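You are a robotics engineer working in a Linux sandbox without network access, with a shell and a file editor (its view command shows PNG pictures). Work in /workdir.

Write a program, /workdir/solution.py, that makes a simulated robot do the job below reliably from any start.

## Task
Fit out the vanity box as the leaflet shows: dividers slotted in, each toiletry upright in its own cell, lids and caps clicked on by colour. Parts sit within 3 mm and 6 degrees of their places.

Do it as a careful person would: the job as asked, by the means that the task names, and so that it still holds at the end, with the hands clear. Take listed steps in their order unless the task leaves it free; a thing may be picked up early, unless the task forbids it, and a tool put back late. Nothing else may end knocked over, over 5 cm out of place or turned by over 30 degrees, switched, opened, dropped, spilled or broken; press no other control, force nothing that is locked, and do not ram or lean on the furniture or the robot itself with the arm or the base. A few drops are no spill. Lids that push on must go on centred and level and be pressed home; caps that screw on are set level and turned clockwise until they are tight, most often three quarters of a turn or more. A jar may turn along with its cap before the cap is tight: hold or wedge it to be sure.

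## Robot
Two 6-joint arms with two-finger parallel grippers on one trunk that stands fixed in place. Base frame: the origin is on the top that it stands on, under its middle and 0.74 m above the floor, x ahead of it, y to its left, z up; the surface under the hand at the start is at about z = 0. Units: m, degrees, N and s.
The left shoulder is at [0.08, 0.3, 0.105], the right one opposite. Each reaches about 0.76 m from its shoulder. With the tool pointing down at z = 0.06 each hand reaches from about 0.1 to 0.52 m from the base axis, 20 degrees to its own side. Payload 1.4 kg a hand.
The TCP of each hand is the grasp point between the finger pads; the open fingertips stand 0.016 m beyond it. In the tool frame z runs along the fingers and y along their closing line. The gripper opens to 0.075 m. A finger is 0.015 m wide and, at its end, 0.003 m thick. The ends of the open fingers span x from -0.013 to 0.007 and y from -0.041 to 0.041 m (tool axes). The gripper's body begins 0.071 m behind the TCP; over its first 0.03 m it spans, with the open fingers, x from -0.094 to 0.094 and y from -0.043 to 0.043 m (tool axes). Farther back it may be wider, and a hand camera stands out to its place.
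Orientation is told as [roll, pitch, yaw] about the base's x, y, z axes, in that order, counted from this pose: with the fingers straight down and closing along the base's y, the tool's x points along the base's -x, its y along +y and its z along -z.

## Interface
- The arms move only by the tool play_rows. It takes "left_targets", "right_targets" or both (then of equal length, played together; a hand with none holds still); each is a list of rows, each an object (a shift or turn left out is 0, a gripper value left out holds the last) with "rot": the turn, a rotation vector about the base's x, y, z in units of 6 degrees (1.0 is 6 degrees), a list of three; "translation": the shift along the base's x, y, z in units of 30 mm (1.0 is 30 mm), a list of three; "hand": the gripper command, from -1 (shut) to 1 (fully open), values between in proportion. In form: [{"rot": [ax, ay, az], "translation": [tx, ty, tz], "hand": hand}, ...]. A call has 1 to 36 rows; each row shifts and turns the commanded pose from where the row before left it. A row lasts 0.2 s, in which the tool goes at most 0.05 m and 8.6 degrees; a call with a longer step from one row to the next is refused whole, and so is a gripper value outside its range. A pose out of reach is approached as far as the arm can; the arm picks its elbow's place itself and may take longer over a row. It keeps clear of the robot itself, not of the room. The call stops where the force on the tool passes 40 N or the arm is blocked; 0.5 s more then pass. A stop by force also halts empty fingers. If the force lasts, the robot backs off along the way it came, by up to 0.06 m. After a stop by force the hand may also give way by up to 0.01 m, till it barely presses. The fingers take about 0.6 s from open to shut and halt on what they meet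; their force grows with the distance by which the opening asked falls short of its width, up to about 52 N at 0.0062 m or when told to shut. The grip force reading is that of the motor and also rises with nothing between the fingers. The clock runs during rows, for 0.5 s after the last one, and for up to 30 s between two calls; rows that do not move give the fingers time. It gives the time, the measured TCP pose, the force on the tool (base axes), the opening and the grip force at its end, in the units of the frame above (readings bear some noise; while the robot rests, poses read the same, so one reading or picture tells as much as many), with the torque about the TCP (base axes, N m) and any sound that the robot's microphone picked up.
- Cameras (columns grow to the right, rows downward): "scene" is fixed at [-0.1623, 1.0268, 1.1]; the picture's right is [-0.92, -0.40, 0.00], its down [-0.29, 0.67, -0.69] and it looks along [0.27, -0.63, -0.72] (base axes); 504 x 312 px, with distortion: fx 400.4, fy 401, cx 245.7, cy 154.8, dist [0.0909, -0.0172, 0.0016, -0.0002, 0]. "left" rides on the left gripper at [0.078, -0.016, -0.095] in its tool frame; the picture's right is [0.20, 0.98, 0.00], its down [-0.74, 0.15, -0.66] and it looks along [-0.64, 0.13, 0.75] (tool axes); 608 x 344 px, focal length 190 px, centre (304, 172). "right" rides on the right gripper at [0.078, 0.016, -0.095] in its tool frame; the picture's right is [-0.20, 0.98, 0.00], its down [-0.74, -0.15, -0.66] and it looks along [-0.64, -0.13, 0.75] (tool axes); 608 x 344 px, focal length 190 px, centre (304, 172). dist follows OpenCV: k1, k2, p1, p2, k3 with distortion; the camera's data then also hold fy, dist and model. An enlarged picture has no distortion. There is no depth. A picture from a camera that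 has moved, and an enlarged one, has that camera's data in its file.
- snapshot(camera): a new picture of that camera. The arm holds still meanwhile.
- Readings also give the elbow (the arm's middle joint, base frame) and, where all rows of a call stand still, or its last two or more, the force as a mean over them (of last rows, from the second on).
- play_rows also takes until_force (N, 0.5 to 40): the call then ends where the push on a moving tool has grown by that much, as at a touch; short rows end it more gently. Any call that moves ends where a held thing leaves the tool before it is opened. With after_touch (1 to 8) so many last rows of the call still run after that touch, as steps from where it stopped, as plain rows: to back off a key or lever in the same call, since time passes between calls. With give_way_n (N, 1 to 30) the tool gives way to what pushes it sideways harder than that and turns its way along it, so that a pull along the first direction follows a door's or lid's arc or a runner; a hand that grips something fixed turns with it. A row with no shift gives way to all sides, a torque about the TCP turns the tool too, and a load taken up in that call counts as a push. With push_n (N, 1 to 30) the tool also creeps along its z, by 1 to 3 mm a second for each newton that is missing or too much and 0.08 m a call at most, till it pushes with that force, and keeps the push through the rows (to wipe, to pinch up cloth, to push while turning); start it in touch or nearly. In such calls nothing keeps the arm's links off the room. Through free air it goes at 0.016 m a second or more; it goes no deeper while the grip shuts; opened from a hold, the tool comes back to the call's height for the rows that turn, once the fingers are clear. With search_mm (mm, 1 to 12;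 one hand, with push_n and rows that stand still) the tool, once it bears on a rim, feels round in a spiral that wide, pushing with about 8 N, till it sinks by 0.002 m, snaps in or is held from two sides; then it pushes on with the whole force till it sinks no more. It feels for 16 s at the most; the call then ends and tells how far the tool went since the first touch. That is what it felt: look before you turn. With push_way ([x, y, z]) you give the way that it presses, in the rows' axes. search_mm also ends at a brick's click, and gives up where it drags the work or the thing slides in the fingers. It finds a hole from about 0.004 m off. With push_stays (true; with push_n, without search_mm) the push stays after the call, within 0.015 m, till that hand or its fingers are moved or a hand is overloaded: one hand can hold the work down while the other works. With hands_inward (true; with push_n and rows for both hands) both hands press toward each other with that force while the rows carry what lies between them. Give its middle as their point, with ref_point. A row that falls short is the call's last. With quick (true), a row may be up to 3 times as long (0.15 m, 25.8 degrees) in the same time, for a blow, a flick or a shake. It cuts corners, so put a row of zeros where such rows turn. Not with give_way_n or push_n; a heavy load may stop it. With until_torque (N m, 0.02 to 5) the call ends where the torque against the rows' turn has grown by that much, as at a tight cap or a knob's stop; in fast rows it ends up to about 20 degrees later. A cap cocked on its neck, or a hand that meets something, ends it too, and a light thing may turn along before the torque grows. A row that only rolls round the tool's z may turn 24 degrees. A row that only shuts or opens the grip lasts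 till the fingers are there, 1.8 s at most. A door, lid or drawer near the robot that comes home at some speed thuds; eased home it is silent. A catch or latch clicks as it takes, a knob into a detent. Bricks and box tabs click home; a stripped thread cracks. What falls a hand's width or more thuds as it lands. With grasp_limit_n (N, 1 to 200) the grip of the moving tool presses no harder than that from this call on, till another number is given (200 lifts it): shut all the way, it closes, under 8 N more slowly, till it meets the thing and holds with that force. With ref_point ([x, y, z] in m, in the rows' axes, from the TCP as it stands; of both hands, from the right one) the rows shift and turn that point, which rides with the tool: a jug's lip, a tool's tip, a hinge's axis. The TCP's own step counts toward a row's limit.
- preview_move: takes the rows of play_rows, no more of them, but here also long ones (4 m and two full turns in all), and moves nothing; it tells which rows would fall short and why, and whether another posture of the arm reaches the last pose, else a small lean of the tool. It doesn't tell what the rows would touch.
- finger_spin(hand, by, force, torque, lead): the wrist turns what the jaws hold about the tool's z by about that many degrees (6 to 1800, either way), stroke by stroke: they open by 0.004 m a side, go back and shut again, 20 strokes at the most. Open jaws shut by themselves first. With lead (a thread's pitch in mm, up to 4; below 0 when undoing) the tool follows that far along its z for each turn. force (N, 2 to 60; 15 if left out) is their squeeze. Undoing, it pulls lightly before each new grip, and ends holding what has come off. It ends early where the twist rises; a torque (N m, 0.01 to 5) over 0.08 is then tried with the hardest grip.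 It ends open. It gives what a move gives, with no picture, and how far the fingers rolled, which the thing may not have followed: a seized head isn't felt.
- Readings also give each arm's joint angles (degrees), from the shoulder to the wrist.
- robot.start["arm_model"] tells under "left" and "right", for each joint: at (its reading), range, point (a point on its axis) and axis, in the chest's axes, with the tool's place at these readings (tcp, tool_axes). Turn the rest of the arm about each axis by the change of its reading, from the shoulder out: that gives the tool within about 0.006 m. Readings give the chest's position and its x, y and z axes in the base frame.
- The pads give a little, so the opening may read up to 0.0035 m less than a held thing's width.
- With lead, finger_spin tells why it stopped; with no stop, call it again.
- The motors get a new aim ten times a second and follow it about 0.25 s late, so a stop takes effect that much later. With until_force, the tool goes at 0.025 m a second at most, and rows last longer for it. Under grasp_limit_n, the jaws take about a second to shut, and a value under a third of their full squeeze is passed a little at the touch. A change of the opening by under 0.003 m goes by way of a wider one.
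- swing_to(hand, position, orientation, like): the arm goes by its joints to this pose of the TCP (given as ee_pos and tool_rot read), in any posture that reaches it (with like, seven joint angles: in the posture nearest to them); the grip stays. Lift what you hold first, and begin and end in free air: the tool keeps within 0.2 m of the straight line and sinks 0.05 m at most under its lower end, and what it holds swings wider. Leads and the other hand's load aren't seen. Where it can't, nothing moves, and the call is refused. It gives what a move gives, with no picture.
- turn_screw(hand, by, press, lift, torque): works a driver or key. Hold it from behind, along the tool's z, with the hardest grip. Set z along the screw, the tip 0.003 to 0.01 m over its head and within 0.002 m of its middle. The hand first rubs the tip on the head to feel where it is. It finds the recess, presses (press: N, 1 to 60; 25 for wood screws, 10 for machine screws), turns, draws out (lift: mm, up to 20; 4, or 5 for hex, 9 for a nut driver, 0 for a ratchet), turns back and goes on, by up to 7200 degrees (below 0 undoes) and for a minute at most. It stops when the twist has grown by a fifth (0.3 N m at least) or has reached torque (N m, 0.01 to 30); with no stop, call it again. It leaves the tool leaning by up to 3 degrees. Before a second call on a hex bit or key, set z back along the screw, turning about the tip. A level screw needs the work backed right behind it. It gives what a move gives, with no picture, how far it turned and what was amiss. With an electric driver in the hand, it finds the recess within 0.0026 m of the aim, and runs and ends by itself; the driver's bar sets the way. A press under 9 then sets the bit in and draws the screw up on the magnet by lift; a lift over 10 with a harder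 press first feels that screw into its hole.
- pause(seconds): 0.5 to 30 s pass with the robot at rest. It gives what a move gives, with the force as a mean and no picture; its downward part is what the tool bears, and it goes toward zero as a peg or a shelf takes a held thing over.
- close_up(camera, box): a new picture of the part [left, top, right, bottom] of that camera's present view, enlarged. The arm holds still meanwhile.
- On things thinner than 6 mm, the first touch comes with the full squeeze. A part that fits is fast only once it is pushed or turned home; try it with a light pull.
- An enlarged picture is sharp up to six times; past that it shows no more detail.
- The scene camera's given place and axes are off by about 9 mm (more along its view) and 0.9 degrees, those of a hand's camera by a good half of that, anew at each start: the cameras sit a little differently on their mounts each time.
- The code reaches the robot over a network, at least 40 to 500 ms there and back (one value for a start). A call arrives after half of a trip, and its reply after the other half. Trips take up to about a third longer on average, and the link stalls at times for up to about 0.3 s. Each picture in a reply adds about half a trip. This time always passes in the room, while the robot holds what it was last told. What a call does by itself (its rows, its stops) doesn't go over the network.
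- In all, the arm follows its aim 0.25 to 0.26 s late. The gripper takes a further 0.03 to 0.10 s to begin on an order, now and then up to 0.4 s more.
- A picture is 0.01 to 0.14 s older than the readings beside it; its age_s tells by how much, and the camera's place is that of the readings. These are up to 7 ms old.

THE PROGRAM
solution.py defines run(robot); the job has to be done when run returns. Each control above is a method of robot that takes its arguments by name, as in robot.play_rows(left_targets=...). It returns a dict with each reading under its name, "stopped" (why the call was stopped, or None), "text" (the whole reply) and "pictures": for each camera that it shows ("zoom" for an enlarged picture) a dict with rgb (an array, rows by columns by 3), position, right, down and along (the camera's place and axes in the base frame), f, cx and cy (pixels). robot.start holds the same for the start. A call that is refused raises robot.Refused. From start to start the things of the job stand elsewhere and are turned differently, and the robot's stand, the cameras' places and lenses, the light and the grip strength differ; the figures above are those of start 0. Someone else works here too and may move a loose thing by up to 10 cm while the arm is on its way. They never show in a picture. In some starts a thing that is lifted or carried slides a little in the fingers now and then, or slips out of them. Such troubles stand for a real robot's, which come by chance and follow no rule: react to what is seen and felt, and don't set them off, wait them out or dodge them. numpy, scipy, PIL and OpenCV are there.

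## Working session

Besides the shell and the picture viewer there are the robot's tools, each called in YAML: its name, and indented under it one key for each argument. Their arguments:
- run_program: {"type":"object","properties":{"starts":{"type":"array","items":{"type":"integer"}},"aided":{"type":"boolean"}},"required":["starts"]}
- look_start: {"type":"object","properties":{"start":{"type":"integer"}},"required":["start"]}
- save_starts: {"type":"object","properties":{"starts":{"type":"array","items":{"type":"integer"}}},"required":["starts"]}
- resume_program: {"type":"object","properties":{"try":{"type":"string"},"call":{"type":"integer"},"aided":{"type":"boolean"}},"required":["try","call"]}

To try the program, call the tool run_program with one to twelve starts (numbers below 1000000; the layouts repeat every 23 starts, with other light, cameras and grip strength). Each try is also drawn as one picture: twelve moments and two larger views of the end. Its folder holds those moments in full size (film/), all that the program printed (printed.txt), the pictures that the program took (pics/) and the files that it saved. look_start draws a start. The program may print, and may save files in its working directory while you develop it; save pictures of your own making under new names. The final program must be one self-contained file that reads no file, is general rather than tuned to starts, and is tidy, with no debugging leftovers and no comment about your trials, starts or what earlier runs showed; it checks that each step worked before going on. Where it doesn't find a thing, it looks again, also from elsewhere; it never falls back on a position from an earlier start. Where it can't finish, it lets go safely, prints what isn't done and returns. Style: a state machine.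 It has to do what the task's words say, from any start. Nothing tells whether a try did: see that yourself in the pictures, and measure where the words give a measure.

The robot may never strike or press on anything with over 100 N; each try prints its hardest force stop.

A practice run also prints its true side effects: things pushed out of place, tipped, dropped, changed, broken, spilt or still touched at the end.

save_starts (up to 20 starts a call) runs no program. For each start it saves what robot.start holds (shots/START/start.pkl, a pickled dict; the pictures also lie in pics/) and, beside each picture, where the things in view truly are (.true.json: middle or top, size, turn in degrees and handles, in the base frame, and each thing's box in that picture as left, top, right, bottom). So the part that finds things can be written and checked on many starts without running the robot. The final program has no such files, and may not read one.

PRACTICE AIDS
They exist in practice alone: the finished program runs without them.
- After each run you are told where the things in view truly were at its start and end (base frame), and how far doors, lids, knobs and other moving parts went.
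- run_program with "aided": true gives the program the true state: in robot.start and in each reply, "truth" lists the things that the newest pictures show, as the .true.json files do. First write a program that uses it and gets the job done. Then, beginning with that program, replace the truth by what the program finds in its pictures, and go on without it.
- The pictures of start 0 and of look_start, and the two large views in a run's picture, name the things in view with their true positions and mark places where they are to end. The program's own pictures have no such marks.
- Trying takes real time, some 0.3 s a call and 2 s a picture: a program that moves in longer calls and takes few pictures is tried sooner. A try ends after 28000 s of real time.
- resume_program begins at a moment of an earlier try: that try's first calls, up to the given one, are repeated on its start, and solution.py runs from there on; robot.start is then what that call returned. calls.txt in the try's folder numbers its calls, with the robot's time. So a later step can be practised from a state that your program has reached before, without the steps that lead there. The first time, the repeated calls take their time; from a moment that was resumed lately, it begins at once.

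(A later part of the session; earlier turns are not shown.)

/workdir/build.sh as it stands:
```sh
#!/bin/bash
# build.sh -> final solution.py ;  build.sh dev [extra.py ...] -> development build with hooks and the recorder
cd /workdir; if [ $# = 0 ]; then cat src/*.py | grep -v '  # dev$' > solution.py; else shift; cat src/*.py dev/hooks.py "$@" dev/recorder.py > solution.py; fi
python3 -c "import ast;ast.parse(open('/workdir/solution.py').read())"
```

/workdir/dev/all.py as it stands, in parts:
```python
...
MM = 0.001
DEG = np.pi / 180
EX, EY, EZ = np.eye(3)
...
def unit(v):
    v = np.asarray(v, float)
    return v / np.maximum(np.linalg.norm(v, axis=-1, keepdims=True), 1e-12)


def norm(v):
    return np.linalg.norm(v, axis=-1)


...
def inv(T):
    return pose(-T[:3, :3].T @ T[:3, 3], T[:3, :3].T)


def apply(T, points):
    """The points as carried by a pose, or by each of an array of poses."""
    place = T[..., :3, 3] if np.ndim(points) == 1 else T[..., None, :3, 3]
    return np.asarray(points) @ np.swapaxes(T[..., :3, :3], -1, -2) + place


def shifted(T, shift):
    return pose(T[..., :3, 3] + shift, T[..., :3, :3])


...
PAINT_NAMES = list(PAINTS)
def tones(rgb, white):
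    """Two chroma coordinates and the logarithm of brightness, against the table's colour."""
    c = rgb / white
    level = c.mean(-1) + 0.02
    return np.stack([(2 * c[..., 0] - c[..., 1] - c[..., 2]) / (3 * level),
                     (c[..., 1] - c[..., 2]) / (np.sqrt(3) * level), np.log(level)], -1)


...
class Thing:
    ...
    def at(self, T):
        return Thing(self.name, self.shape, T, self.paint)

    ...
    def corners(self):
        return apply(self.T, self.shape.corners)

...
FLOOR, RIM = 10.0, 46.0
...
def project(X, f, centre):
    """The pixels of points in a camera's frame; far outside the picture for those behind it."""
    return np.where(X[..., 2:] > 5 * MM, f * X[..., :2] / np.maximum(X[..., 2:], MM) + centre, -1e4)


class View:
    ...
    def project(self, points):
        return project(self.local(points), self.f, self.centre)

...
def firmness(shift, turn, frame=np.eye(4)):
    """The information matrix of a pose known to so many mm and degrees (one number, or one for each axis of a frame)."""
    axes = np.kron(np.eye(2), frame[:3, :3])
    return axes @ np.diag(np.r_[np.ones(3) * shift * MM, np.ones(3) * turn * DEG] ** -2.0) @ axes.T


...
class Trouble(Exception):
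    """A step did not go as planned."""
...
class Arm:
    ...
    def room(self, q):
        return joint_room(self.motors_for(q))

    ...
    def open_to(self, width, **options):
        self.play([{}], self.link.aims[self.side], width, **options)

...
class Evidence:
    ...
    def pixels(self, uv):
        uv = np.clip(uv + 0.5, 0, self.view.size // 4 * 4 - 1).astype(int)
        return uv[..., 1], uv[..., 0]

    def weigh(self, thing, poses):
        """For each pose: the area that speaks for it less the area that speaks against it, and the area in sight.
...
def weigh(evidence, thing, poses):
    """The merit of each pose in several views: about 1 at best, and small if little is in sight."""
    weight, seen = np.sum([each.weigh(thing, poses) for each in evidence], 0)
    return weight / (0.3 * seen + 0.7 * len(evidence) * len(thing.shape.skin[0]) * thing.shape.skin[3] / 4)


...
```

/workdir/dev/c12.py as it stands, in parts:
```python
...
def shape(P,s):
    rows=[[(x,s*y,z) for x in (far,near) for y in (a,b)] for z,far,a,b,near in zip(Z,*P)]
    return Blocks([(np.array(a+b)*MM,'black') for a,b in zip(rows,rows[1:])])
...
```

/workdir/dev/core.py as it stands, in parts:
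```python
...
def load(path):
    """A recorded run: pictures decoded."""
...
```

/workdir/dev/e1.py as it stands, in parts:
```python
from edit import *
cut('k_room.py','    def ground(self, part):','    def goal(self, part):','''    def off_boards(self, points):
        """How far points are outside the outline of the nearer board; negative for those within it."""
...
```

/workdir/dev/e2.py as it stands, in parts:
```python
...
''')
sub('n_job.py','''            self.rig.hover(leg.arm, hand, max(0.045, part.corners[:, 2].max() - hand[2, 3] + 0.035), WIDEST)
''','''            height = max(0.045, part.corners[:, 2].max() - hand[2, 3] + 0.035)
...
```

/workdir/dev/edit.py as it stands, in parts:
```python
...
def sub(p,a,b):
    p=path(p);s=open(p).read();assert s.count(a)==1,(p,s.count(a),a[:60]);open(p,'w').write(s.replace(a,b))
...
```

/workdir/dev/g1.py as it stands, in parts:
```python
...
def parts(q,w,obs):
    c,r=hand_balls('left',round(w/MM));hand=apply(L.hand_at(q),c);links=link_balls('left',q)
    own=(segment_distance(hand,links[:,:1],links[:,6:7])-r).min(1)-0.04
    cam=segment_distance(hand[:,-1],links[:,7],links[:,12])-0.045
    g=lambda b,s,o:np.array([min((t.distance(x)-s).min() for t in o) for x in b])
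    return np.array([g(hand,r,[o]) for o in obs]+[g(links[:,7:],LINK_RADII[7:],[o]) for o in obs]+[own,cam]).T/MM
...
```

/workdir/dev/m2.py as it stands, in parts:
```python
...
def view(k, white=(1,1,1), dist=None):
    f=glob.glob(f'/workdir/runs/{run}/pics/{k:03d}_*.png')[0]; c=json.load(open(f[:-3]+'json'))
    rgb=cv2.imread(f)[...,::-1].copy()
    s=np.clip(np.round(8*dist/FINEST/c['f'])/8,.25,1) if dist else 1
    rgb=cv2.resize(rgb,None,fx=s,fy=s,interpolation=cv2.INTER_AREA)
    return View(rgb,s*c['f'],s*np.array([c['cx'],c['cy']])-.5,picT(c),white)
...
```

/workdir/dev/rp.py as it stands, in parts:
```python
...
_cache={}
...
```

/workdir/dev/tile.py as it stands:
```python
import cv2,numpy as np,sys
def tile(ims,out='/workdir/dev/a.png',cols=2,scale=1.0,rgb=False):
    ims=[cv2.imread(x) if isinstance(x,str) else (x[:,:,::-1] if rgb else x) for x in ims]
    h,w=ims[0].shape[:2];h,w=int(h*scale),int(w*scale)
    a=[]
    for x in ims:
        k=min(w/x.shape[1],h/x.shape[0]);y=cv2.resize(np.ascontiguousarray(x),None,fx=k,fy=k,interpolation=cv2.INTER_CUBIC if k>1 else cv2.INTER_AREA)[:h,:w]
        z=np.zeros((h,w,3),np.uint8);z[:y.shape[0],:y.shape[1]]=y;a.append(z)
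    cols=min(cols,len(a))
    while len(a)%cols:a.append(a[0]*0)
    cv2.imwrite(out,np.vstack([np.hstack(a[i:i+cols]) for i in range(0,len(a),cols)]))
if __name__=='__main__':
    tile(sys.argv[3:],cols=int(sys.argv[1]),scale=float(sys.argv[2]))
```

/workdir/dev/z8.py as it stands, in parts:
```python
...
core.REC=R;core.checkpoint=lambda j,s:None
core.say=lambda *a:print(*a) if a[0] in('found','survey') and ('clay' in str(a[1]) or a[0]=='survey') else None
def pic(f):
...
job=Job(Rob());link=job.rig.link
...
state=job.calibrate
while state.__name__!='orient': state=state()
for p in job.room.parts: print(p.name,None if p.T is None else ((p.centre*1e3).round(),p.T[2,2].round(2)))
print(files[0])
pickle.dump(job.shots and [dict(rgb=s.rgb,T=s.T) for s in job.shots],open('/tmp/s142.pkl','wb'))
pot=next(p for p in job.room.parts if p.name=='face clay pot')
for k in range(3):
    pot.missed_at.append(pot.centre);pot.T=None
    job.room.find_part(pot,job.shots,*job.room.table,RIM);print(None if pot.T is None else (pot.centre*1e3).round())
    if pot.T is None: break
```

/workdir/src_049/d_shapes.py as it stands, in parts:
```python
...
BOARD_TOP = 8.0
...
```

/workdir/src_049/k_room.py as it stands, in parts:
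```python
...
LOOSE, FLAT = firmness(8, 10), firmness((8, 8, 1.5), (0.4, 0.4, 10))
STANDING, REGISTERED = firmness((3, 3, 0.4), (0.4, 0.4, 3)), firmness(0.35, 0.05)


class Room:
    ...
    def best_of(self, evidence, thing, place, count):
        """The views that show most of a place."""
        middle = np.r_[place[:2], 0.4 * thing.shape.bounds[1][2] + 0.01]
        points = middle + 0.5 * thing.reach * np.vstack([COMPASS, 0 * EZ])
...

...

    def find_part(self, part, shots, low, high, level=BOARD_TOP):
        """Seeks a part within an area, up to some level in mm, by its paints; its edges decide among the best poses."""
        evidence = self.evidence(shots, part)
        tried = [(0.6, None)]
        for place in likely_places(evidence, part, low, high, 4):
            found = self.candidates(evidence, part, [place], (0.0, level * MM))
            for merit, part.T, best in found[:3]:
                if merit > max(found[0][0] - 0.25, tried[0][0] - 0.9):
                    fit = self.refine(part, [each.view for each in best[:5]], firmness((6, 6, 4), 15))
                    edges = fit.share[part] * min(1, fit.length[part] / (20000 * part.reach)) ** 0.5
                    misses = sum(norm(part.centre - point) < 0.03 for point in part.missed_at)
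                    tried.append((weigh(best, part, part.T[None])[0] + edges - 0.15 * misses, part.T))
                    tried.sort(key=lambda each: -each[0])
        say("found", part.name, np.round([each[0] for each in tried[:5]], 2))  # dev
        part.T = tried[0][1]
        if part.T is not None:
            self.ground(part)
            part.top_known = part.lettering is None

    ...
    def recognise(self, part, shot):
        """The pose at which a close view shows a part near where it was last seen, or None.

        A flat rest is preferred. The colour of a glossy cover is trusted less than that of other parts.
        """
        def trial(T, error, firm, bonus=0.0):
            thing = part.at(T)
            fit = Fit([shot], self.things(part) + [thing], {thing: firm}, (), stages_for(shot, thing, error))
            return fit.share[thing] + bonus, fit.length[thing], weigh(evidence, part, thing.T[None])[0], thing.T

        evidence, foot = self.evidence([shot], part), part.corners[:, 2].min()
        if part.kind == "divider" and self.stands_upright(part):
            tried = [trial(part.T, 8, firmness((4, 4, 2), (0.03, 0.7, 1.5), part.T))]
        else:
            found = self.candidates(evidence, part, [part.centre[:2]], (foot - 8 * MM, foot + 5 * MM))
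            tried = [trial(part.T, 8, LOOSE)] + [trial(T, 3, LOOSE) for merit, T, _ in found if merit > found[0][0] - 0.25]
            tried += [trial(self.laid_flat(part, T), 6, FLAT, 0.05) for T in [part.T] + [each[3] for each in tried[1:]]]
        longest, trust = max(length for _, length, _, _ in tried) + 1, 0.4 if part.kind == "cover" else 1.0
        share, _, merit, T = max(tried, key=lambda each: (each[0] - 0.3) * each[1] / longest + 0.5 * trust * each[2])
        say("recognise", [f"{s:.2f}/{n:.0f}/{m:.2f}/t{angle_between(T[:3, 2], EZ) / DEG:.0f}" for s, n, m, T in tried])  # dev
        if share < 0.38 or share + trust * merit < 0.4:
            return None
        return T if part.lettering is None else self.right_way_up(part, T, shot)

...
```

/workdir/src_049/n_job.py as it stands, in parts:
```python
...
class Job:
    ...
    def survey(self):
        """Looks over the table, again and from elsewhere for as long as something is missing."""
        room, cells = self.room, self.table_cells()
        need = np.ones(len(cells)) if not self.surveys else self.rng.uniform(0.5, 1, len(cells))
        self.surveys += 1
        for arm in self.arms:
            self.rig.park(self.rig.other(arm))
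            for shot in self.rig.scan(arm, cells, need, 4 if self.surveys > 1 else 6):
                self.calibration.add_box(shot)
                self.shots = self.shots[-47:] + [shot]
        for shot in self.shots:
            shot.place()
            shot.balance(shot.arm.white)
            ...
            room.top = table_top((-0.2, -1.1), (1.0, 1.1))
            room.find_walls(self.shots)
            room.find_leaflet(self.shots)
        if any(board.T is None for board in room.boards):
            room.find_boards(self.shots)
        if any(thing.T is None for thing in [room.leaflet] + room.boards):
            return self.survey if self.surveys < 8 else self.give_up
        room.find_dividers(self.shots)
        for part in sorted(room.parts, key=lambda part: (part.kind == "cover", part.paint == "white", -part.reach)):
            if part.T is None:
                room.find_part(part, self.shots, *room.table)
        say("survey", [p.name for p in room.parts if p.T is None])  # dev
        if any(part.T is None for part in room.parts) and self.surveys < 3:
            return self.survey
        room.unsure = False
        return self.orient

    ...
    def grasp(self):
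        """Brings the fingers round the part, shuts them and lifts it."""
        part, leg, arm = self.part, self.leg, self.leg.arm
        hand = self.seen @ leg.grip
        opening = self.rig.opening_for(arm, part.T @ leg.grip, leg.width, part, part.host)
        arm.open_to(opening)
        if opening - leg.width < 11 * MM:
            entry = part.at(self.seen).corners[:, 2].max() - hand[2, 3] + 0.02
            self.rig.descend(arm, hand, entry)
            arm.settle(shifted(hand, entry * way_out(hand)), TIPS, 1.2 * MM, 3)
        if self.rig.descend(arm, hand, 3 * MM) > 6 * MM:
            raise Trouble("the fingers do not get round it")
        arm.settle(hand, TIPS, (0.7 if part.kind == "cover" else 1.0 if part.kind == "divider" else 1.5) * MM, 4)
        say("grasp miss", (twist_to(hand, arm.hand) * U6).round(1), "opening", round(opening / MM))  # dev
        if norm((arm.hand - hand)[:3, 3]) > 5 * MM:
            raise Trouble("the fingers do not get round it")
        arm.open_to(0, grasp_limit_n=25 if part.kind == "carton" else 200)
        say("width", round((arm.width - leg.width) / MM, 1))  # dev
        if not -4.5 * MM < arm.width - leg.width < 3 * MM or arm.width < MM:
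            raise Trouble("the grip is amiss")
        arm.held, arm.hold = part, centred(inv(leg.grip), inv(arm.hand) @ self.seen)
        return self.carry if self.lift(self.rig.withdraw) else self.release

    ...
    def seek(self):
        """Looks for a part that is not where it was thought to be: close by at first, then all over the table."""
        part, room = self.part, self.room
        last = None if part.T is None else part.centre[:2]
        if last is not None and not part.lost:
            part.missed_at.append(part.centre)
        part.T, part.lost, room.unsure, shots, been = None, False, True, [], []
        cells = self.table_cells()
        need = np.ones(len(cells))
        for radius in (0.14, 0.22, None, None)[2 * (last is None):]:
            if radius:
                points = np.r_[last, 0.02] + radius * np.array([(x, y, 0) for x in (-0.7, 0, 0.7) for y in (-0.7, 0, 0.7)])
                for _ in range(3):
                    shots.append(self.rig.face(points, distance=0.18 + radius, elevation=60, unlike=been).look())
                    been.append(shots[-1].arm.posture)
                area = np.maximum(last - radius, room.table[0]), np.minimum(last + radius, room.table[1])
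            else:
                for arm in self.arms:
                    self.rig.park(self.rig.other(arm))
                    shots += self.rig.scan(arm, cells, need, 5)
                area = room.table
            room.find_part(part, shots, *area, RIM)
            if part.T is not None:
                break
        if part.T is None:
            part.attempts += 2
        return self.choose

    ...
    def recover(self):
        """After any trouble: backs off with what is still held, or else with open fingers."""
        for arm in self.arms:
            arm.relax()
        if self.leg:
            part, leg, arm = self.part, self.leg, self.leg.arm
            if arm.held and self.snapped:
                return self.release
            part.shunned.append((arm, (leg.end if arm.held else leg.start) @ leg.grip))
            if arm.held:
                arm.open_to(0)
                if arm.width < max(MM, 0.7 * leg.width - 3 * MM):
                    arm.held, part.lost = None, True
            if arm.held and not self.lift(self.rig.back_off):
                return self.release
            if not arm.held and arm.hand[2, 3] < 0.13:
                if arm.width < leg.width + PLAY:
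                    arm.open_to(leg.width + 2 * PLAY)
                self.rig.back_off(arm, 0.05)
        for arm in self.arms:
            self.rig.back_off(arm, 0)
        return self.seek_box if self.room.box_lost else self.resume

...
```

```bash
cd /workdir/dev; grep -h "found face clay pot" ../runs/04[4578]_*/say.txt | sed 's/.*pot //' | awk '{printf "%s%s ", $1,$2}'; echo; cat ../src/b_paints.py | sed -n 3,60p; sed -n 3,116p ../src/h_search.py; sed -n 131,142p ../src/d_shapes.py; grep -n "def pot_shape" -A10 ../src/d_shapes.py
python3 - <<'EOF'
from core import *
S=pickle.load(open('/tmp/s142.pkl','rb'));ims=[]
for s in S:
    X=apply(inv(s['T']),np.array([[0.373,-0.185,0.036]]))[0]
    if X[2]<0.05: continue
    u,v=(X[:2]/X[2]*190+[304,172]).astype(int);h=int(0.06/X[2]*190)
    if h<u<608-h and h<v<344-h: ims.append(cv2.resize(s['rgb'][v-h:v+h,u-h:u+h],(200,200),interpolation=cv2.INTER_CUBIC))
ims=ims[:18]
while len(ims)%6: ims.append(ims[0]*0)
cv2.imwrite('a.png',np.vstack([np.hstack(ims[i:i+6]) for i in range(0,len(ims),6)])[...,::-1])
EOF
```

```text
[1.371.36 [1.11.09 [0.980.98 [0.890.86 [1.461.45 [1.281.26 [0.820.81 [1.451.42 [1.21.19 [0.740.7 [0.60.35 [0.610.6 [1.441.42 [0.690.69 [1.211.18 [0.750.73 [0.730.72 [1.181.18 [1.191.15 [1.341.33 [1.341.31 [0.750.72 [0.870.84 [1.11.08 [1.051.04 [1.510.6 [1.41.39 [1.191.19 [0.680.66 [1.351.34 [0.760.73 [1.421.4 [1.271.26 [1.41.38 [0.950.93 [0.770.75 [0.630.6 [0.60.47 [0.60.58 [0.610.6 
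# ---------------------------------------------------------------- colours

# Against the table's grey: hue (degrees), its spread, range of saturation, range of brightness.
PAINTS = {
    "any": None,
    "label": None,
    "table": (0, 180, (0.0, 0.008), (0.45, 1.2)),
    "skirting": (42, 15, (0.08, 0.5), (0.08, 0.42)),
    "board": (27, 4, (0.38, 0.6), (0.4, 1.3)),
    "wood": (19, 11, (0.2, 0.72), (0.08, 0.8)),
    "felt": (145, 12, (0.13, 0.35), (0.1, 0.8)),
    "ply": (34, 5, (0.15, 0.38), (0.3, 1.8)),
    "white": (0, 35, (0.033, 0.11), (0.58, 2.2)),
    "paper": (-10, 20, (0.03, 0.07), (0.9, 2.0)),
    "snow": (0, 180, (0.0, 0.06), (1.45, 2.2)),
    "steel": (0, 180, (0.0, 0.11), (0.45, 2.2)),
    "black": (0, 180, (0.0, 0.14), (0.06, 0.45)),
    "pink": (-11, 7, (0.33, 0.6), (0.33, 1.3)),
    "green": (110, 17, (0.36, 0.75), (0.14, 0.9)),
    "yellow": (45, 4, (0.55, 1.0), (0.35, 1.3)),
    "orange": (23, 4, (0.7, 1.15), (0.33, 1.2)),
    "purple": (-80, 16, (0.22, 0.5), (0.25, 1.0)),
    "blue": (-137, 7, (0.35, 0.95), (0.2, 1.3)),
    "red": (2, 6, (0.55, 1.45), (0.18, 1.2)),
    "balm": (40, 3, (0.32, 0.45), (0.8, 1.6)),
    "clay": (43, 4, (0.17, 0.25), (0.7, 1.4)),
}
# The flat top of a cap or lid may mirror the light, and then looks anything up to white.
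PAINTS.update({"glossy " + name: (*PAINTS[name][:2], (0.0, PAINTS[name][2][1]), (PAINTS[name][3][0], 2.2))
               for name in ("black", "pink", "green", "blue", "red")})
PAINT = {name: i for i, name in enumerate(PAINTS)}
PAINT_NAMES = list(PAINTS)


def tones(rgb, white):
    """Two chroma coordinates and the logarithm of brightness, against the table's colour."""
    c = rgb / white
    level = c.mean(-1) + 0.02
    return np.stack([(2 * c[..., 0] - c[..., 1] - c[..., 2]) / (3 * level),
                     (c[..., 1] - c[..., 2]) / (np.sqrt(3) * level), np.log(level)], -1)


def likeness(tone, paint, dulled=False):
    """How well tones suit a paint, from 0 to 1; where shade or gloss may have dulled it, too dark or too pale counts little."""
    if PAINTS[paint] is None:
        return np.ones(tone.shape[:-1], np.float32)
    hue, spread, (pale, deep), (dark, bright) = PAINTS[paint]
    x, y, level = tone[..., 0], tone[..., 1], tone[..., 2]
    saturation = np.hypot(x, y)
    noise = 0.012 + 0.006 * np.exp(-level) + 0.1 * saturation
    off_hue = np.maximum(np.abs(wrap(np.arctan2(y, x) - hue * DEG)) - spread * DEG, 0) * saturation / noise
    off_saturation = (saturation - np.clip(saturation, pale, deep)) / noise
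    off_level = (level - np.clip(level, np.log(dark), np.log(bright))) / 0.2
    if dulled:
        off_saturation = np.where(saturation > 0.2 * pale, np.maximum(off_saturation, -0.9), off_saturation)
        off_level = np.maximum(off_level, -0.9)
    miss = off_hue ** 2 + off_saturation ** 2 + off_level ** 2
    return (1 / (1 + miss * miss)).astype(np.float32)
# ---------------------------------------------------------------- finding things by their colours

class Evidence:
    """What a view says about where a thing may be, beside the things that are known already."""

    def __init__(self, view, known):
        self.view = view
        w, h = view.size // 4
        grid = np.stack(np.meshgrid(np.arange(w), np.arange(h)), -1).reshape(-1, 2) * 4 + 1.5
        _, depth, _, paints = cast(view.hiders + known, view.eye, view.rays(grid))
        self.depth, self.usual = np.minimum(depth, 9).reshape(h, w), np.zeros(view.rgb.shape[:2], np.float32)
        for paint in np.unique(paints):
            name = PAINT_NAMES[paint]
            where = cv2.dilate(np.uint8(paints == paint).reshape(h, w), np.ones((3, 3)))
            where = cv2.resize(where, tuple(view.size), interpolation=cv2.INTER_NEAREST)
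            self.usual = np.maximum(self.usual, where * (view.like(name) if PAINTS[name] else np.float32(0.6)))

    def news(self, paint, at):
        """How well the pixels at (rows, columns) suit a paint and not the known things."""
        return self.view.like(paint, at) * (1 - self.usual[at])

    def pixels(self, uv):
        uv = np.clip(uv + 0.5, 0, self.view.size // 4 * 4 - 1).astype(int)
        return uv[..., 1], uv[..., 0]

    def weigh(self, thing, poses):
        """For each pose: the area that speaks for it less the area that speaks against it, and the area in sight.

        A thing should show its own paints, and they should end at its outline.
        """
        view, (points, normals, paints, area) = self.view, thing.shape.skin
        local = (inv(view.T) @ poses).astype(np.float32)
        X = apply(local, points.astype(np.float32))
        distance = np.sqrt(np.einsum("...i,...i", X, X))
        facing = -np.einsum("...i,...i", X, normals.astype(np.float32) @ local[:, :3, :3].transpose(0, 2, 1))
        uv = project(X, view.f, view.centre.astype(np.float32))
        v, u = self.pixels(uv)
        shown = area * np.maximum(facing, 0) / distance * (view.inside(uv) & (self.depth[v // 4, u // 4] > distance - 6 * MM))
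        worth = np.zeros(shown.shape, np.float32)
        for paint in np.unique(paints):
            name, at = PAINT_NAMES[paint], (v[:, paints == paint], u[:, paints == paint])
            if PAINTS[name]:
                like = view.like(name, at)
            else:
                like = np.maximum(view.like("white", at), view.like(thing.paint, at)).clip(0.55)
            worth[:, paints == paint] = like * (2 - self.usual[at]) - 1
        ways = np.c_[np.cos(np.arange(10) * 36 * DEG), np.sin(np.arange(10) * 36 * DEG)].astype(np.float32)
        ring = np.take_along_axis(uv, (uv @ ways.T).argmax(1)[..., None], 1)
        ring = ring + ways * (2 + 4 * MM * view.f / distance.mean(1))[:, None, None]
        around = self.news(thing.paint, self.pixels(np.concatenate([ring, (ring + np.roll(ring, 1, 1)) / 2], 1)))
        seen = shown.sum(1)
        return (shown * worth).sum(1) - 0.8 * around.mean(1) * seen, seen

    def votes(self, points, paints):
        """How well each point shows one of the paints, and whether it is in sight at all."""
        X = self.view.local(points)
        uv = project(X, self.view.f, self.view.centre)
        v, u = self.pixels(uv)
        seen = self.view.inside(uv) & (self.depth[v // 4, u // 4] > norm(X) - 6 * MM)
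        return np.max([self.news(paint, (v, u)) for paint in paints], 0) * seen, seen


def weigh(evidence, thing, poses):
    """The merit of each pose in several views: about 1 at best, and small if little is in sight."""
    weight, seen = np.sum([each.weigh(thing, poses) for each in evidence], 0)
    return weight / (0.3 * seen + 0.7 * len(evidence) * len(thing.shape.skin[0]) * thing.shape.skin[3] / 4)


def tally(evidence, paints, xs, ys, heights):
    """For a grid of points: the votes of all the views for some paints, and how many views see each point."""
    grid = np.stack(np.meshgrid(xs, ys, heights, indexing="ij"), -1)
    return np.sum([each.votes(grid, paints) for each in evidence], 0)


def likely_places(evidence, thing, low, high, count):
    """For each of a thing's cues, the places within an area at which the views agree best in showing it."""
    pitch = max(8 * MM, thing.reach / 8)
    heights = np.linspace(12 * MM, max(12 * MM, thing.shape.bounds[1][2]), 1 + int(thing.shape.bounds[1][2] / (2 * pitch)))
    xs, ys = (np.arange(a, b, pitch) for a, b in zip(low, high))
    places = []
    for cue in thing.cues:
        votes, seen = tally(evidence, [cue], xs, ys, heights)
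        score = cv2.GaussianBlur((votes / (seen + 1)).max(2) ** 2, (0, 0), 0.25 * thing.reach / pitch)
        for _ in range(count):
            i, j = np.unravel_index(score.argmax(), score.shape)
            place = np.array([xs[i], ys[j]])
            if score[i, j] > 0.01 and all(norm(place - other) > 0.4 * thing.reach for other in places):
                places.append(place)
            score[np.hypot(xs[:, None] - xs[i], ys - ys[j]) < 0.02 + thing.reach] = 0
    return places


def grounded(thing, centres, R, ground):
    """Poses with the middle over the centres and the lowest corner at the height of the ground."""
    T = pose(np.c_[centres[:, :2], ground], R)
    T[:, :2, 3] -= (R @ thing.middle)[:, :2]
    T[:, 2, 3] -= (thing.shape.corners @ R[:, 2].T).min(0)
    return T


def search(evidence, thing, place, rest, rng, ground=(0.0, 0.0), turn=np.pi):
    """The merit and the best pose of a thing that rests in some way near a place; poses are drawn and bred."""
    tilt, play, roll = np.array(rest) * DEG
    spread = 6 * MM + 0.3 * thing.reach
    drawn = rng.normal([*place, 0, np.mean(ground), tilt], [spread, spread, turn, np.ptp(ground), play], (300, 5))
    for shrink in (0.4, 0.25, 0.12, 0.06, 0):
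        drawn[:, 3] = np.clip(drawn[:, 3], *ground)
        poses = grounded(thing, drawn, spin(2, drawn[:, 2]) @ spin(0, drawn[:, 4]) @ spin(2, roll), drawn[:, 3])
        merit = weigh(evidence, thing, poses)
        order = np.argsort(-merit)
        elite = drawn[order[:10]]
        step = shrink * np.array([spread, spread, min(turn, 0.9), 2 * np.ptp(ground), play])
        drawn = np.vstack([elite, np.repeat(elite, 9, 0) + rng.normal(0, step, (90, 5))])
    return merit[order[0]], poses[order[0]]
            cover("rose water cap", rose, cover_shape("pink", 11.8, 19, 9, 13), 73)]
    tub_shape = turned_shape((22, 0, "white"), (22, 69.5, "white"), (23, 69.5, "white"), (23, 79, "white"))
    tub = Part("cotton bud tub", "round", tub_shape, "white", cell(-1, 0), (15, 68), None,
               lettering(22 * spin(2, np.arange(0, 360, 5) * DEG)[:, :2, 0], 48, 67))
    cartons = [carton("sandal soap carton", "orange", 66, 0), carton("henna carton", "purple", 76, 1)]
    pots, lids = [], []
    for column, name, paint, filling, radius in ((-1, "cold cream", "blue", "snow", 23.5), (0, "balm", "red", "balm", 21.5),
                                                 (1, "face clay", "black", "clay", 22.5)):
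        pots.append(Part(name + " pot", "round", pot_shape(paint, filling, radius), paint, cell(column, -1), (12, 46.5)))
        pots[-1].cues = [paint, filling]
        lids.append(cover(name + " lid", pots[-1], cover_shape(paint, radius, 13, radius - 3, 9), 46.5))
    return dividers + [rose, oil, talc] + caps + [tub] + cartons + pots + lids
47:def pot_shape(paint, filling, radius):
48-    return Lathe([(0, 0, paint), (radius - 1.5, 0, paint), (radius, 1.5, paint), (radius, 12, "label"),
49-                  (radius, 43.5, paint), (radius, 46.5, paint), (radius - 3.6, 46.5, paint), (radius - 3.6, 53.7, paint),
50-                  (radius - 4.9, 55, paint), (radius - 6, 55, filling), (0, 55, None)])
51-
52-
53-def cover_shape(paint, radius, height, bore, depth):
54-    top = "glossy " + paint
55-    return Lathe([(0, depth, paint), (bore, depth, paint), (bore, 0, paint), (radius, 0, paint),
56-                  (radius, height - 1.5, top), (radius - 1.5, height, top), (0, height, None)])
57-
```

View /workdir/dev/a.png

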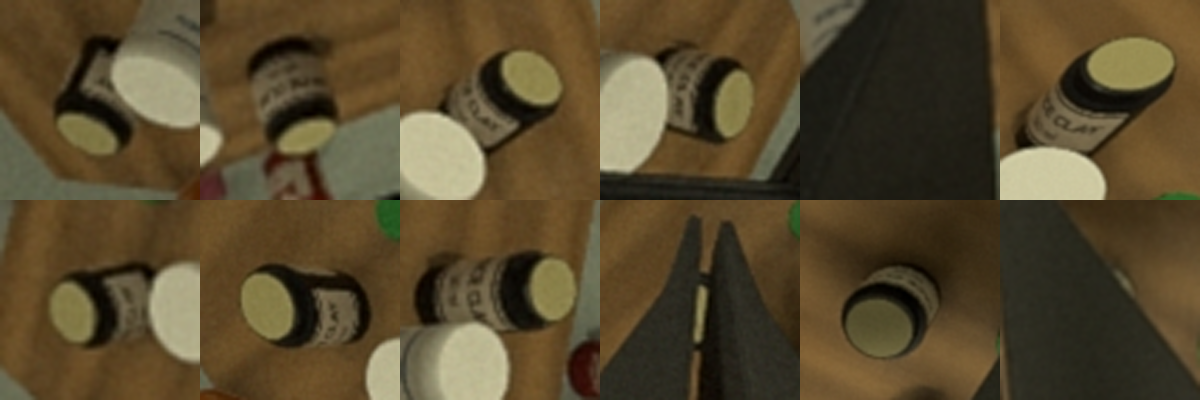

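```bash
cd /workdir/dev; python3 - <<'EOF'
from edit import *
sub('k_room.py','''    def find_part(self, part, shots, low, high, level=BOARD_TOP):
        """Seeks a part within an area, up to some level in mm, by its paints; its edges decide among the best poses."""
        evidence = self.evidence(shots, part)
        tried = [(0.6, None)]''','''    def find_part(self, part, shots, low, high, level=BOARD_TOP, least=FAINT):
        """Seeks a part within an area, up to some level in mm, by its paints; its edges decide among the best poses."""
        evidence = self.evidence(shots, part)
        tried = [(least, None)]''')
sub('k_room.py','''firmness(0.35, 0.05)
''','''firmness(0.35, 0.05)
PLAIN, FAINT = 0.95, 0.6  # the merits at which a part shows beyond doubt, and at all
''')
sub('n_job.py','''        for part in sorted(room.parts, key=lambda part: (part.kind == "cover", part.paint == "white", -part.reach)):
            if part.T is None:
                room.find_part(part, self.shots, *room.table)
''','''        order = sorted(room.parts, key=lambda part: (part.kind == "cover", part.paint == "white", -part.reach))
        for least, part in itertools.product((PLAIN, FAINT), order):
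            if part.T is None:
                room.find_part(part, self.shots, *room.table, least=least)
''')
sub('k_room.py','''        if share < 0.38 or share + trust * merit < 0.4:
''','''        if share < 0.38 or share + trust * merit < 0.4 or part.at(T).corners[:, 2].min() < -15 * MM:
''')
sub('k_room.py','''        A flat rest is preferred. The colour of a glossy cover is trusted less than that of other parts.
''','''        A flat rest is preferred, and what would lie deep in the table is something else. The colour of a glossy cover
        is trusted less than that of other parts.
''')
sub('n_job.py','''        """Brings the fingers round the part, shuts them and lifts it."""''','''        """Brings the fingers round the part, shuts them and lifts it. If they shut on a divider's rack, they try higher."""''')
sub('n_job.py','''        if not -4.5 * MM < arm.width - leg.width < 3 * MM or arm.width < MM:
            raise Trouble("the grip is amiss")
''','''        excess = arm.width - leg.width
        if not -4.5 * MM < excess < 3 * MM or arm.width < MM:
            arm.open_to(opening)
            if part.kind != "divider" or excess < 0 or self.retries > 1:
                raise Trouble("the grip is amiss")
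            self.seen, self.retries = shifted(self.seen, 5 * MM * EZ), self.retries + 1
            return self.grasp
''')
sub('n_job.py','''                    arm.held, part.lost = None, True
''','''                    arm.held, part.lost = None, True
            elif self.interrupted == self.grasp and part.kind != "divider":
                part.lost |= len(part.shunned) % 2 == 0
''')
sub('n_job.py','''        """After any trouble: backs off with what is still held, or else with open fingers."""''','''        """After any trouble: backs off with what is still held, or else with open fingers.

        A part that keeps failing to be gripped is sought anew, as something else may have been taken for it.
        """''')
s=open('z8.py').read()
s=s[:s.index("pot=next(")]+'''
pot=next(p for p in job.room.parts if p.name=='face clay pot')
ev=job.room.evidence(job.shots,pot);best=job.room.best_of(ev,pot,pot.centre,8);print('colour merit',weigh(best,pot,pot.T[None]))
P,N,paints,_=pot.shape.skin;acc={}
for e in best:
    W=apply(pot.T,P);to=e.view.eye-W;ok=(unit(to)*(N@pot.T[:3,:3].T)).sum(1)>0.4;v,u=e.pixels(e.view.project(W));ok&=e.depth[v//4,u//4]>norm(to)-0.006
    t=tones(e.view.rgb[v,u].astype(float),e.view.arm.white)
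    for p in np.unique(paints): acc.setdefault(PAINT_NAMES[p],[]).append(t[ok&(paints==p)])
for k,t in acc.items():
    t=np.vstack(t);print(k,len(t),'hue',np.percentile(np.arctan2(t[:,1],t[:,0])/DEG,[15,50,85]),'sat',np.percentile(np.hypot(t[:,0],t[:,1]),[15,50,85]),'lev',np.percentile(np.exp(t[:,2]),[15,50,85]))
'''
s=s.replace("('clay' in str(a[1]) or a[0]=='survey')","True")
open('z8.py','w').write(s)
EOF
grep -n "lost" ../src/d_shapes.py; grep -n "def board_shape" -A12 ../src/d_shapes.py
cat > z9.py <<'EOF'
"""Finds the parts anew from the shots of a recorded survey."""
from core import *
import core
class Rob:
    class Refused(Exception): pass
class R: log=[]
core.REC=R;core.checkpoint=lambda j,s:None
from rp import start,step
import rp
for run in sys.argv[1:]:
    D=rp._cache[run]=load(run)
    print(run,[(c,pickle.loads(s)['state']) for c,s in sorted(D['states'].items())][:6]);break
EOF
grep -l "found face clay pot \[0.[67]" ../runs/04[4578]_*/say.txt | cut -c9-21 | tr '\n' ' '; sed -n 1,60p hooks.py | grep -n "def checkpoint" -A22; timeout 120 python3 z8.py 049_start142 142 2>&1 | grep -v "^[a-z ]* (array" | tail -40
```

```text
76:        self.cover, self.placed, self.lost, self.attempts = None, False, False, 0
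151:def board_shape(with_rails):
152-    rails = [cuboid((x + s * 3, x + s * 7), (-90, 90), (BOARD_TOP, 18), "any") for x in RACK_SLOTS for s in (-1, 1)]
153-    return Blocks([cuboid((-160, 160), (-135, 135), (0, BOARD_TOP), "board")] + rails * with_rails)
154-
155-
156-def leaflet_shape():
157-    """A sheet that leans back on a prop."""
158-    def prism(outline, half_width, paint):
159-        return np.array([(x, y, z) for x, z in outline for y in (-half_width, half_width)]) * MM, paint
160-
161-    return Blocks([prism(((0, 7), (149, 264), (152, 262), (3, 5)), 210, "paper"),
162-                   prism(((2, 0), (150, 258), (200, 0)), 195, "any")])
163-
045_start104/ 045_start112/ 045_start92/s 045_start96/s 047_start129/ 048_start135/ 048_start138/ 048_start141/ 21:def checkpoint(job, state):
22-    import pickle
23-    room = job.room; things = [room.box, room.leaflet] + room.boards + room.parts
24-    leg = job.leg and {**job.leg.__dict__, 'arm': job.arms.index(job.leg.arm)}
25-    STATES[len(REC.log) + OFFSET0] = pickle.dumps(dict(state=state.__name__, T=[x.T for x in things], back=room.back, right=room.right, unsure=room.unsure,
26-        parts=[(p.placed, p.attempts, p.top_known, p.lost) for p in room.parts], witness=job.witness and job.arms.index(job.witness), snaps=(job.rig.link.snaps, job.snaps), part=job.part and room.parts.index(job.part), leg=leg, seen=getattr(job, 'seen', None),
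27-        arms=[dict(errors=a.errors, white=a.white, given_mount=a.given_mount, focal=a.focal, centre=a.centre, size=a.size, drift=a.drift, hold=a.hold, held=a.held and room.parts.index(a.held)) for a in job.arms],
28-        aims=job.rig.link.aims, reading={k: v for k, v in job.rig.link.reading.items() if k not in ('pictures', 'truth')}))
29-    say('==', state.__name__, f"t={job.rig.link.reading['t']:.0f}")
30-    open('say.txt', 'w').write('\n'.join(LINES))
31-def restore(robot, S):
32-    class Proxy:
33-        Refused = robot.Refused
34-        start = {**S['reading'], 'pictures': {s: dict(position=[0, 0, 0], right=EX, down=EY, along=EZ, f=1, cx=1, cy=1, rgb=np.zeros((2, 2, 3))) for s in SIDES}}
35-        def __getattr__(s, n): return getattr(robot, n)
36-    job = Job(Proxy()); room = job.room; room.bound(S['back'], S['right']); room.unsure = S['unsure']
37-    for x, T in zip([room.box, room.leaflet] + room.boards + room.parts, S['T']): x.T = T
38-    for p, x in zip(room.parts, S['parts']): p.placed, p.attempts, p.top_known, p.lost = (*x, p.top_known, False)[:4]
39-    for p in room.parts:
40-        if p.host and p.placed: p.host.wear_cover()
41-    job.witness = None if S.get('witness') is None else job.arms[S['witness']]; job.rig.link.snaps, job.snaps = S.get('snaps', (0, 0))
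42-    for a, d in zip(job.arms, S['arms']): a.__dict__.update(d); a.held = None if d['held'] is None else room.parts[d['held']]
43-    job.rig.link.aims = S['aims']; job.part = None if S['part'] is None else room.parts[S['part']]; job.seen = S['seen']
found talc tin [1.3  1.27 1.18 0.95]
found hair oil bottle [1.16 1.16 1.12 1.1  1.1 ]
found henna carton [1.3  1.29 1.28 1.17 1.1 ]
found sandal soap carton [1.43 0.95]
found rose water bottle [1.19 0.95]
found cold cream pot [0.95 0.88 0.86 0.54 0.54]
found face clay pot [0.95 0.63 0.6  0.6  0.59]
found balm pot [1.04 1.03 1.03 1.01 0.95]
found cotton bud tub [1.35 1.34 1.29 1.24 1.19]
found cold cream lid [1.92 0.95]
found face clay lid [1.58 1.47 1.45 0.95]
found balm lid [1.73 1.72 1.17 0.95]
found hair oil cap [1.34 1.3  1.01 0.95]
found rose water cap [1.54 1.51 1.43 0.95]
found cold cream pot [0.9  0.88 0.88 0.88 0.86]
found face clay pot [0.61 0.6  0.6  0.56 0.53]
survey []
/workdir/runs/049_start142/pics/120_left.png
colour merit [0.056]
label 112 hue [14.863 22.115 29.056] sat [0.113 0.153 0.239] lev [0.523 0.688 0.902]
black 92 hue [25.787 34.842 42.421] sat [0.168 0.293 0.565] lev [0.11  0.233 0.71 ]
clay 104 hue [39.413 42.546 45.001] sat [0.174 0.22  0.235] lev [0.691 1.058 1.118]
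```

```bash
cd /workdir/dev; python3 - <<'EOF'
from edit import *
sub('k_room.py','PLAIN, FAINT = 0.95, 0.6  # the merits at which a part shows beyond doubt, and at all','PLAIN, FAIR, FAINT = 0.95, 0.6, 0.5  # the merits at which a part shows beyond doubt, well enough, and at all')
sub('k_room.py','level=BOARD_TOP, least=FAINT):','level, least):')
sub('n_job.py','''itertools.product((PLAIN, FAINT), order):
            if part.T is None:
                room.find_part(part, self.shots, *room.table, least=least)''','''itertools.product((PLAIN, FAIR if self.surveys < 3 else FAINT), order):
            if part.T is None:
                room.find_part(part, self.shots, *room.table, BOARD_TOP, least)''')
sub('n_job.py','room.find_part(part, shots, *area, RIM)','room.find_part(part, shots, *area, RIM, FAIR if len(shots) < 20 else FAINT)')
sub('n_job.py','''        """Looks over the table, again and from elsewhere for as long as something is missing."""''','''        """Looks over the table, again and from elsewhere for as long as something is missing.

        The parts that show plainly are placed first, so that none of them is taken for one that shows less well.
        """''')
s=open('z8.py').read()
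s=s[:s.index("while state.__name__")].replace("core.say=lambda *a:print(*a) if a[0] in('found','survey') and True else None","SAID=[];core.say=lambda *a:SAID.append(a)")+'''
try:
    while state.__name__!='orient': state=state()
except AssertionError as e: print('ran out',job.surveys)
truth={}
for f in glob.glob(f'/workdir/shots/{sys.argv[2]}/pics/*.true.json'):
    J=json.load(open(f));J=J if isinstance(J,list) else next(v for v in J.values() if isinstance(v,list))
    for t in J: truth[t['name']]=np.array(t.get('centre') or t.get('middle'))
out=[]
for p in job.room.parts:
    if p.kind=='divider': continue
    m=[a[2][0] for a in SAID if a[0]=='found' and a[1]==p.name]
    e=None if p.T is None else -1 if p.name not in truth else round(norm(p.centre-truth[p.name])*1e3)
    if e is None or e>15 or e<0 or len(m)>1: out.append(f'{p.name}:{e}:{np.round(m,2)}')
print(sys.argv[1],job.surveys,out)
'''
open('z8.py','w').write(s)
EOF
grep -n "find_part(" ../src/*.py
```

```text
../src/k_room.py:214:    def find_part(self, part, shots, low, high, level, least):
../src/n_job.py:96:                room.find_part(part, self.shots, *room.table, BOARD_TOP, least)
../src/n_job.py:420:            room.find_part(part, shots, *area, RIM, FAIR if len(shots) < 20 else FAINT)
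```

save_starts:
  starts: [143,144,145,146,147,148,149,120,121,122,123,124,125,126,127]

```text
shots/143: start.pkl, pics/000_scene.true.json, pics/000_right.true.json, pics/000_left.true.json
shots/144: start.pkl, pics/000_scene.true.json, pics/000_right.true.json, pics/000_left.true.json
shots/145: start.pkl, pics/000_scene.true.json, pics/000_right.true.json, pics/000_left.true.json
shots/146: start.pkl, pics/000_scene.true.json, pics/000_right.true.json, pics/000_left.true.json
shots/147: start.pkl, pics/000_scene.true.json, pics/000_right.true.json, pics/000_left.true.json
shots/148: start.pkl, pics/000_scene.true.json, pics/000_right.true.json, pics/000_left.true.json
shots/149: start.pkl, pics/000_scene.true.json, pics/000_right.true.json, pics/000_left.true.json
shots/120: start.pkl, pics/000_scene.true.json, pics/000_right.true.json, pics/000_left.true.json
shots/121: start.pkl, pics/000_scene.true.json, pics/000_right.true.json, pics/000_left.true.json
shots/122: start.pkl, pics/000_scene.true.json, pics/000_right.true.json, pics/000_left.true.json
shots/123: start.pkl, pics/000_scene.true.json, pics/000_right.true.json, pics/000_left.true.json
shots/124: start.pkl, pics/000_scene.true.json, pics/000_right.true.json, pics/000_left.true.json
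shots/125: start.pkl, pics/000_scene.true.json, pics/000_right.true.json, pics/000_left.true.json
shots/126: start.pkl, pics/000_scene.true.json, pics/000_right.true.json, pics/000_left.true.json
shots/127: start.pkl, pics/000_scene.true.json, pics/000_right.true.json, pics/000_left.true.json
```

```bash
cd /workdir/dev; export OMP_NUM_THREADS=1 OPENBLAS_NUM_THREADS=1; sed -i "s#^open('/workdir/dev/all.py','w').*##" core.py; (for s in 143 144 145 146 147 148 149 142; do timeout 60 python3 z8.py 049_start$s $s 2>&1 | tail -2; done > z8a.txt &); for s in 120 121 122 123 124 125 126 127; do timeout 60 python3 z8.py 046_start$s $s 2>&1 | tail -2; done > z8b.txt; sleep 8; cat z8a.txt z8b.txt | cut -c1-330
```

```text
049_start143 1 ['hair oil cap:20:[1.38]', 'rose water cap:-1:[1.37]', 'cotton bud tub:21:[1.34]', 'sandal soap carton:23:[1.58]', 'henna carton:21:[1.12]', 'cold cream pot:19:[1.35]', 'balm pot:17:[1.21]', 'face clay pot:21:[0.95 0.99]', 'cold cream lid:20:[1.88]', 'balm lid:-1:[1.57]', 'face clay lid:-1:[0.99]']
049_start144 1 ['rose water cap:-1:[1.38]', 'balm lid:-1:[1.87]', 'face clay lid:-1:[1.85]']
049_start145 1 ['hair oil bottle:17:[1.21]', 'cold cream lid:-1:[1.71]', 'balm lid:-1:[1.7]', 'face clay lid:-1:[1.43]']
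049_start146 1 ['face clay pot:5:[0.95 0.93]', 'cold cream lid:-1:[1.92]', 'balm lid:-1:[2.01]', 'face clay lid:-1:[1.4]']
049_start149 1 ['cold cream lid:-1:[1.83]', 'balm lid:-1:[2.]', 'face clay lid:-1:[1.25]']
046_start120 1 ['hair oil cap:22:[1.38]', 'rose water cap:26:[1.58]', 'cotton bud tub:25:[1.38]', 'sandal soap carton:20:[1.6]', 'henna carton:20:[1.32]', 'cold cream pot:20:[0.95]', 'balm pot:19:[1.02]', 'face clay pot:27:[0.98]', 'cold cream lid:-1:[1.76]', 'balm lid:-1:[1.72]', 'face clay lid:-1:[1.35]']
046_start121 1 ['talc tin:8:[0.95 0.94]', 'rose water cap:-1:[1.49]', 'balm lid:-1:[1.86]', 'face clay lid:-1:[1.76]']
046_start122 1 ['rose water cap:16:[1.43]', 'sandal soap carton:16:[1.43]', 'cold cream lid:-1:[1.78]', 'balm lid:-1:[1.69]', 'face clay lid:-1:[1.48]']
046_start123 1 ['cold cream lid:-1:[1.77]', 'balm lid:-1:[1.95]', 'face clay lid:-1:[1.74]']
046_start124 1 ['cold cream lid:-1:[1.79]', 'balm lid:-1:[1.86]', 'face clay lid:-1:[1.46]']
046_start125 1 ['rose water bottle:26:[1.16]', 'hair oil bottle:31:[1.05]', 'talc tin:23:[1.42]', 'henna carton:22:[1.2]', 'cold cream lid:-1:[1.88]', 'balm lid:-1:[2.02]', 'face clay lid:-1:[1.78]']
046_start126 1 ['cold cream lid:-1:[1.87]', 'balm lid:-1:[1.91]', 'face clay lid:-1:[1.15]']
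046_start127 1 ['rose water bottle:19:[1.14]', 'hair oil bottle:18:[1.17]', 'henna carton:19:[1.47]', 'balm pot:17:[1.11]', 'face clay pot:15:[0.95 0.78]', 'cold cream lid:-1:[1.72]', 'balm lid:-1:[1.54]', 'face clay lid:-1:[1.25]']
```

```bash
pkill -f z8.py; cd /workdir; ./build.sh; rm -rf src_051; cp -r src src_051; cp solution.py dev/final_051.py; diff dev/final_049.py solution.py; awk 'length>132' solution.py | wc -l; python3 -c "
import importlib.util
s=importlib.util.spec_from_file_location('s','solution.py');m=importlib.util.module_from_spec(s);s.loader.exec_module(m);print(m.run)"; tail -2 dev/z8a.txt | cut -c1-300
```

```text
1721a1722
> PLAIN, FAIR, FAINT = 0.95, 0.6, 0.5  # the merits at which a part shows beyond doubt, well enough, and at all
1916c1917
<     def find_part(self, part, shots, low, high, level=BOARD_TOP):
---
>     def find_part(self, part, shots, low, high, level, least):
1919c1920
<         tried = [(0.6, None)]
---
>         tried = [(least, None)]
1947c1948,1949
<         A flat rest is preferred. The colour of a glossy cover is trusted less than that of other parts.
---
>         A flat rest is preferred, and what would lie deep in the table is something else. The colour of a glossy cover
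>         is trusted less than that of other parts.
1963c1965
<         if share < 0.38 or share + trust * merit < 0.4:
---
>         if share < 0.38 or share + trust * merit < 0.4 or part.at(T).corners[:, 2].min() < -15 * MM:
2486c2488,2491
<         """Looks over the table, again and from elsewhere for as long as something is missing."""
---
>         """Looks over the table, again and from elsewhere for as long as something is missing.
> 
>         The parts that show plainly are placed first, so that none of them is taken for one that shows less well.
>         """
2507c2512,2513
<         for part in sorted(room.parts, key=lambda part: (part.kind == "cover", part.paint == "white", -part.reach)):
---
>         order = sorted(room.parts, key=lambda part: (part.kind == "cover", part.paint == "white", -part.reach))
>         for least, part in itertools.product((PLAIN, FAIR if self.surveys < 3 else FAINT), order):
2509c2515
<                 room.find_part(part, self.shots, *room.table)
---
>                 room.find_part(part, self.shots, *room.table, BOARD_TOP, least)
2591c2597
<         """Brings the fingers round the part, shuts them and lifts it."""
---
>         """Brings the fingers round the part, shuts them and lifts it. If they shut on a divider's rack, they try higher."""
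2606,2607c2612,2618
<         if not -4.5 * MM < arm.width - leg.width < 3 * MM or arm.width < MM:
<             raise Trouble("the grip is amiss")
---
>         excess = arm.width - leg.width
>         if not -4.5 * MM < excess < 3 * MM or arm.width < MM:
>             arm.open_to(opening)
>             if part.kind != "divider" or excess < 0 or self.retries > 1:
>                 raise Trouble("the grip is amiss")
>             self.seen, self.retries = shifted(self.seen, 5 * MM * EZ), self.retries + 1
>             return self.grasp
2812c2823
<             room.find_part(part, shots, *area, RIM)
---
>             room.find_part(part, shots, *area, RIM, FAIR if len(shots) < 20 else FAINT)
2833c2844,2847
<         """After any trouble: backs off with what is still held, or else with open fingers."""
---
>         """After any trouble: backs off with what is still held, or else with open fingers.
> 
>         A part that keeps failing to be gripped is sought anew, as something else may have been taken for it.
>         """
2844a2859,2860
>             elif self.interrupted == self.grasp and part.kind != "divider":
>                 part.lost |= len(part.shunned) % 2 == 0
0
<function run at 0x7f151b700ae0>
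049_start146 1 ['face clay pot:5:[0.95 0.93]', 'cold cream lid:-1:[1.92]', 'balm lid:-1:[2.01]', 'face clay lid:-1:[1.4]']
049_start149 1 ['cold cream lid:-1:[1.83]', 'balm lid:-1:[2.]', 'face clay lid:-1:[1.25]']
```

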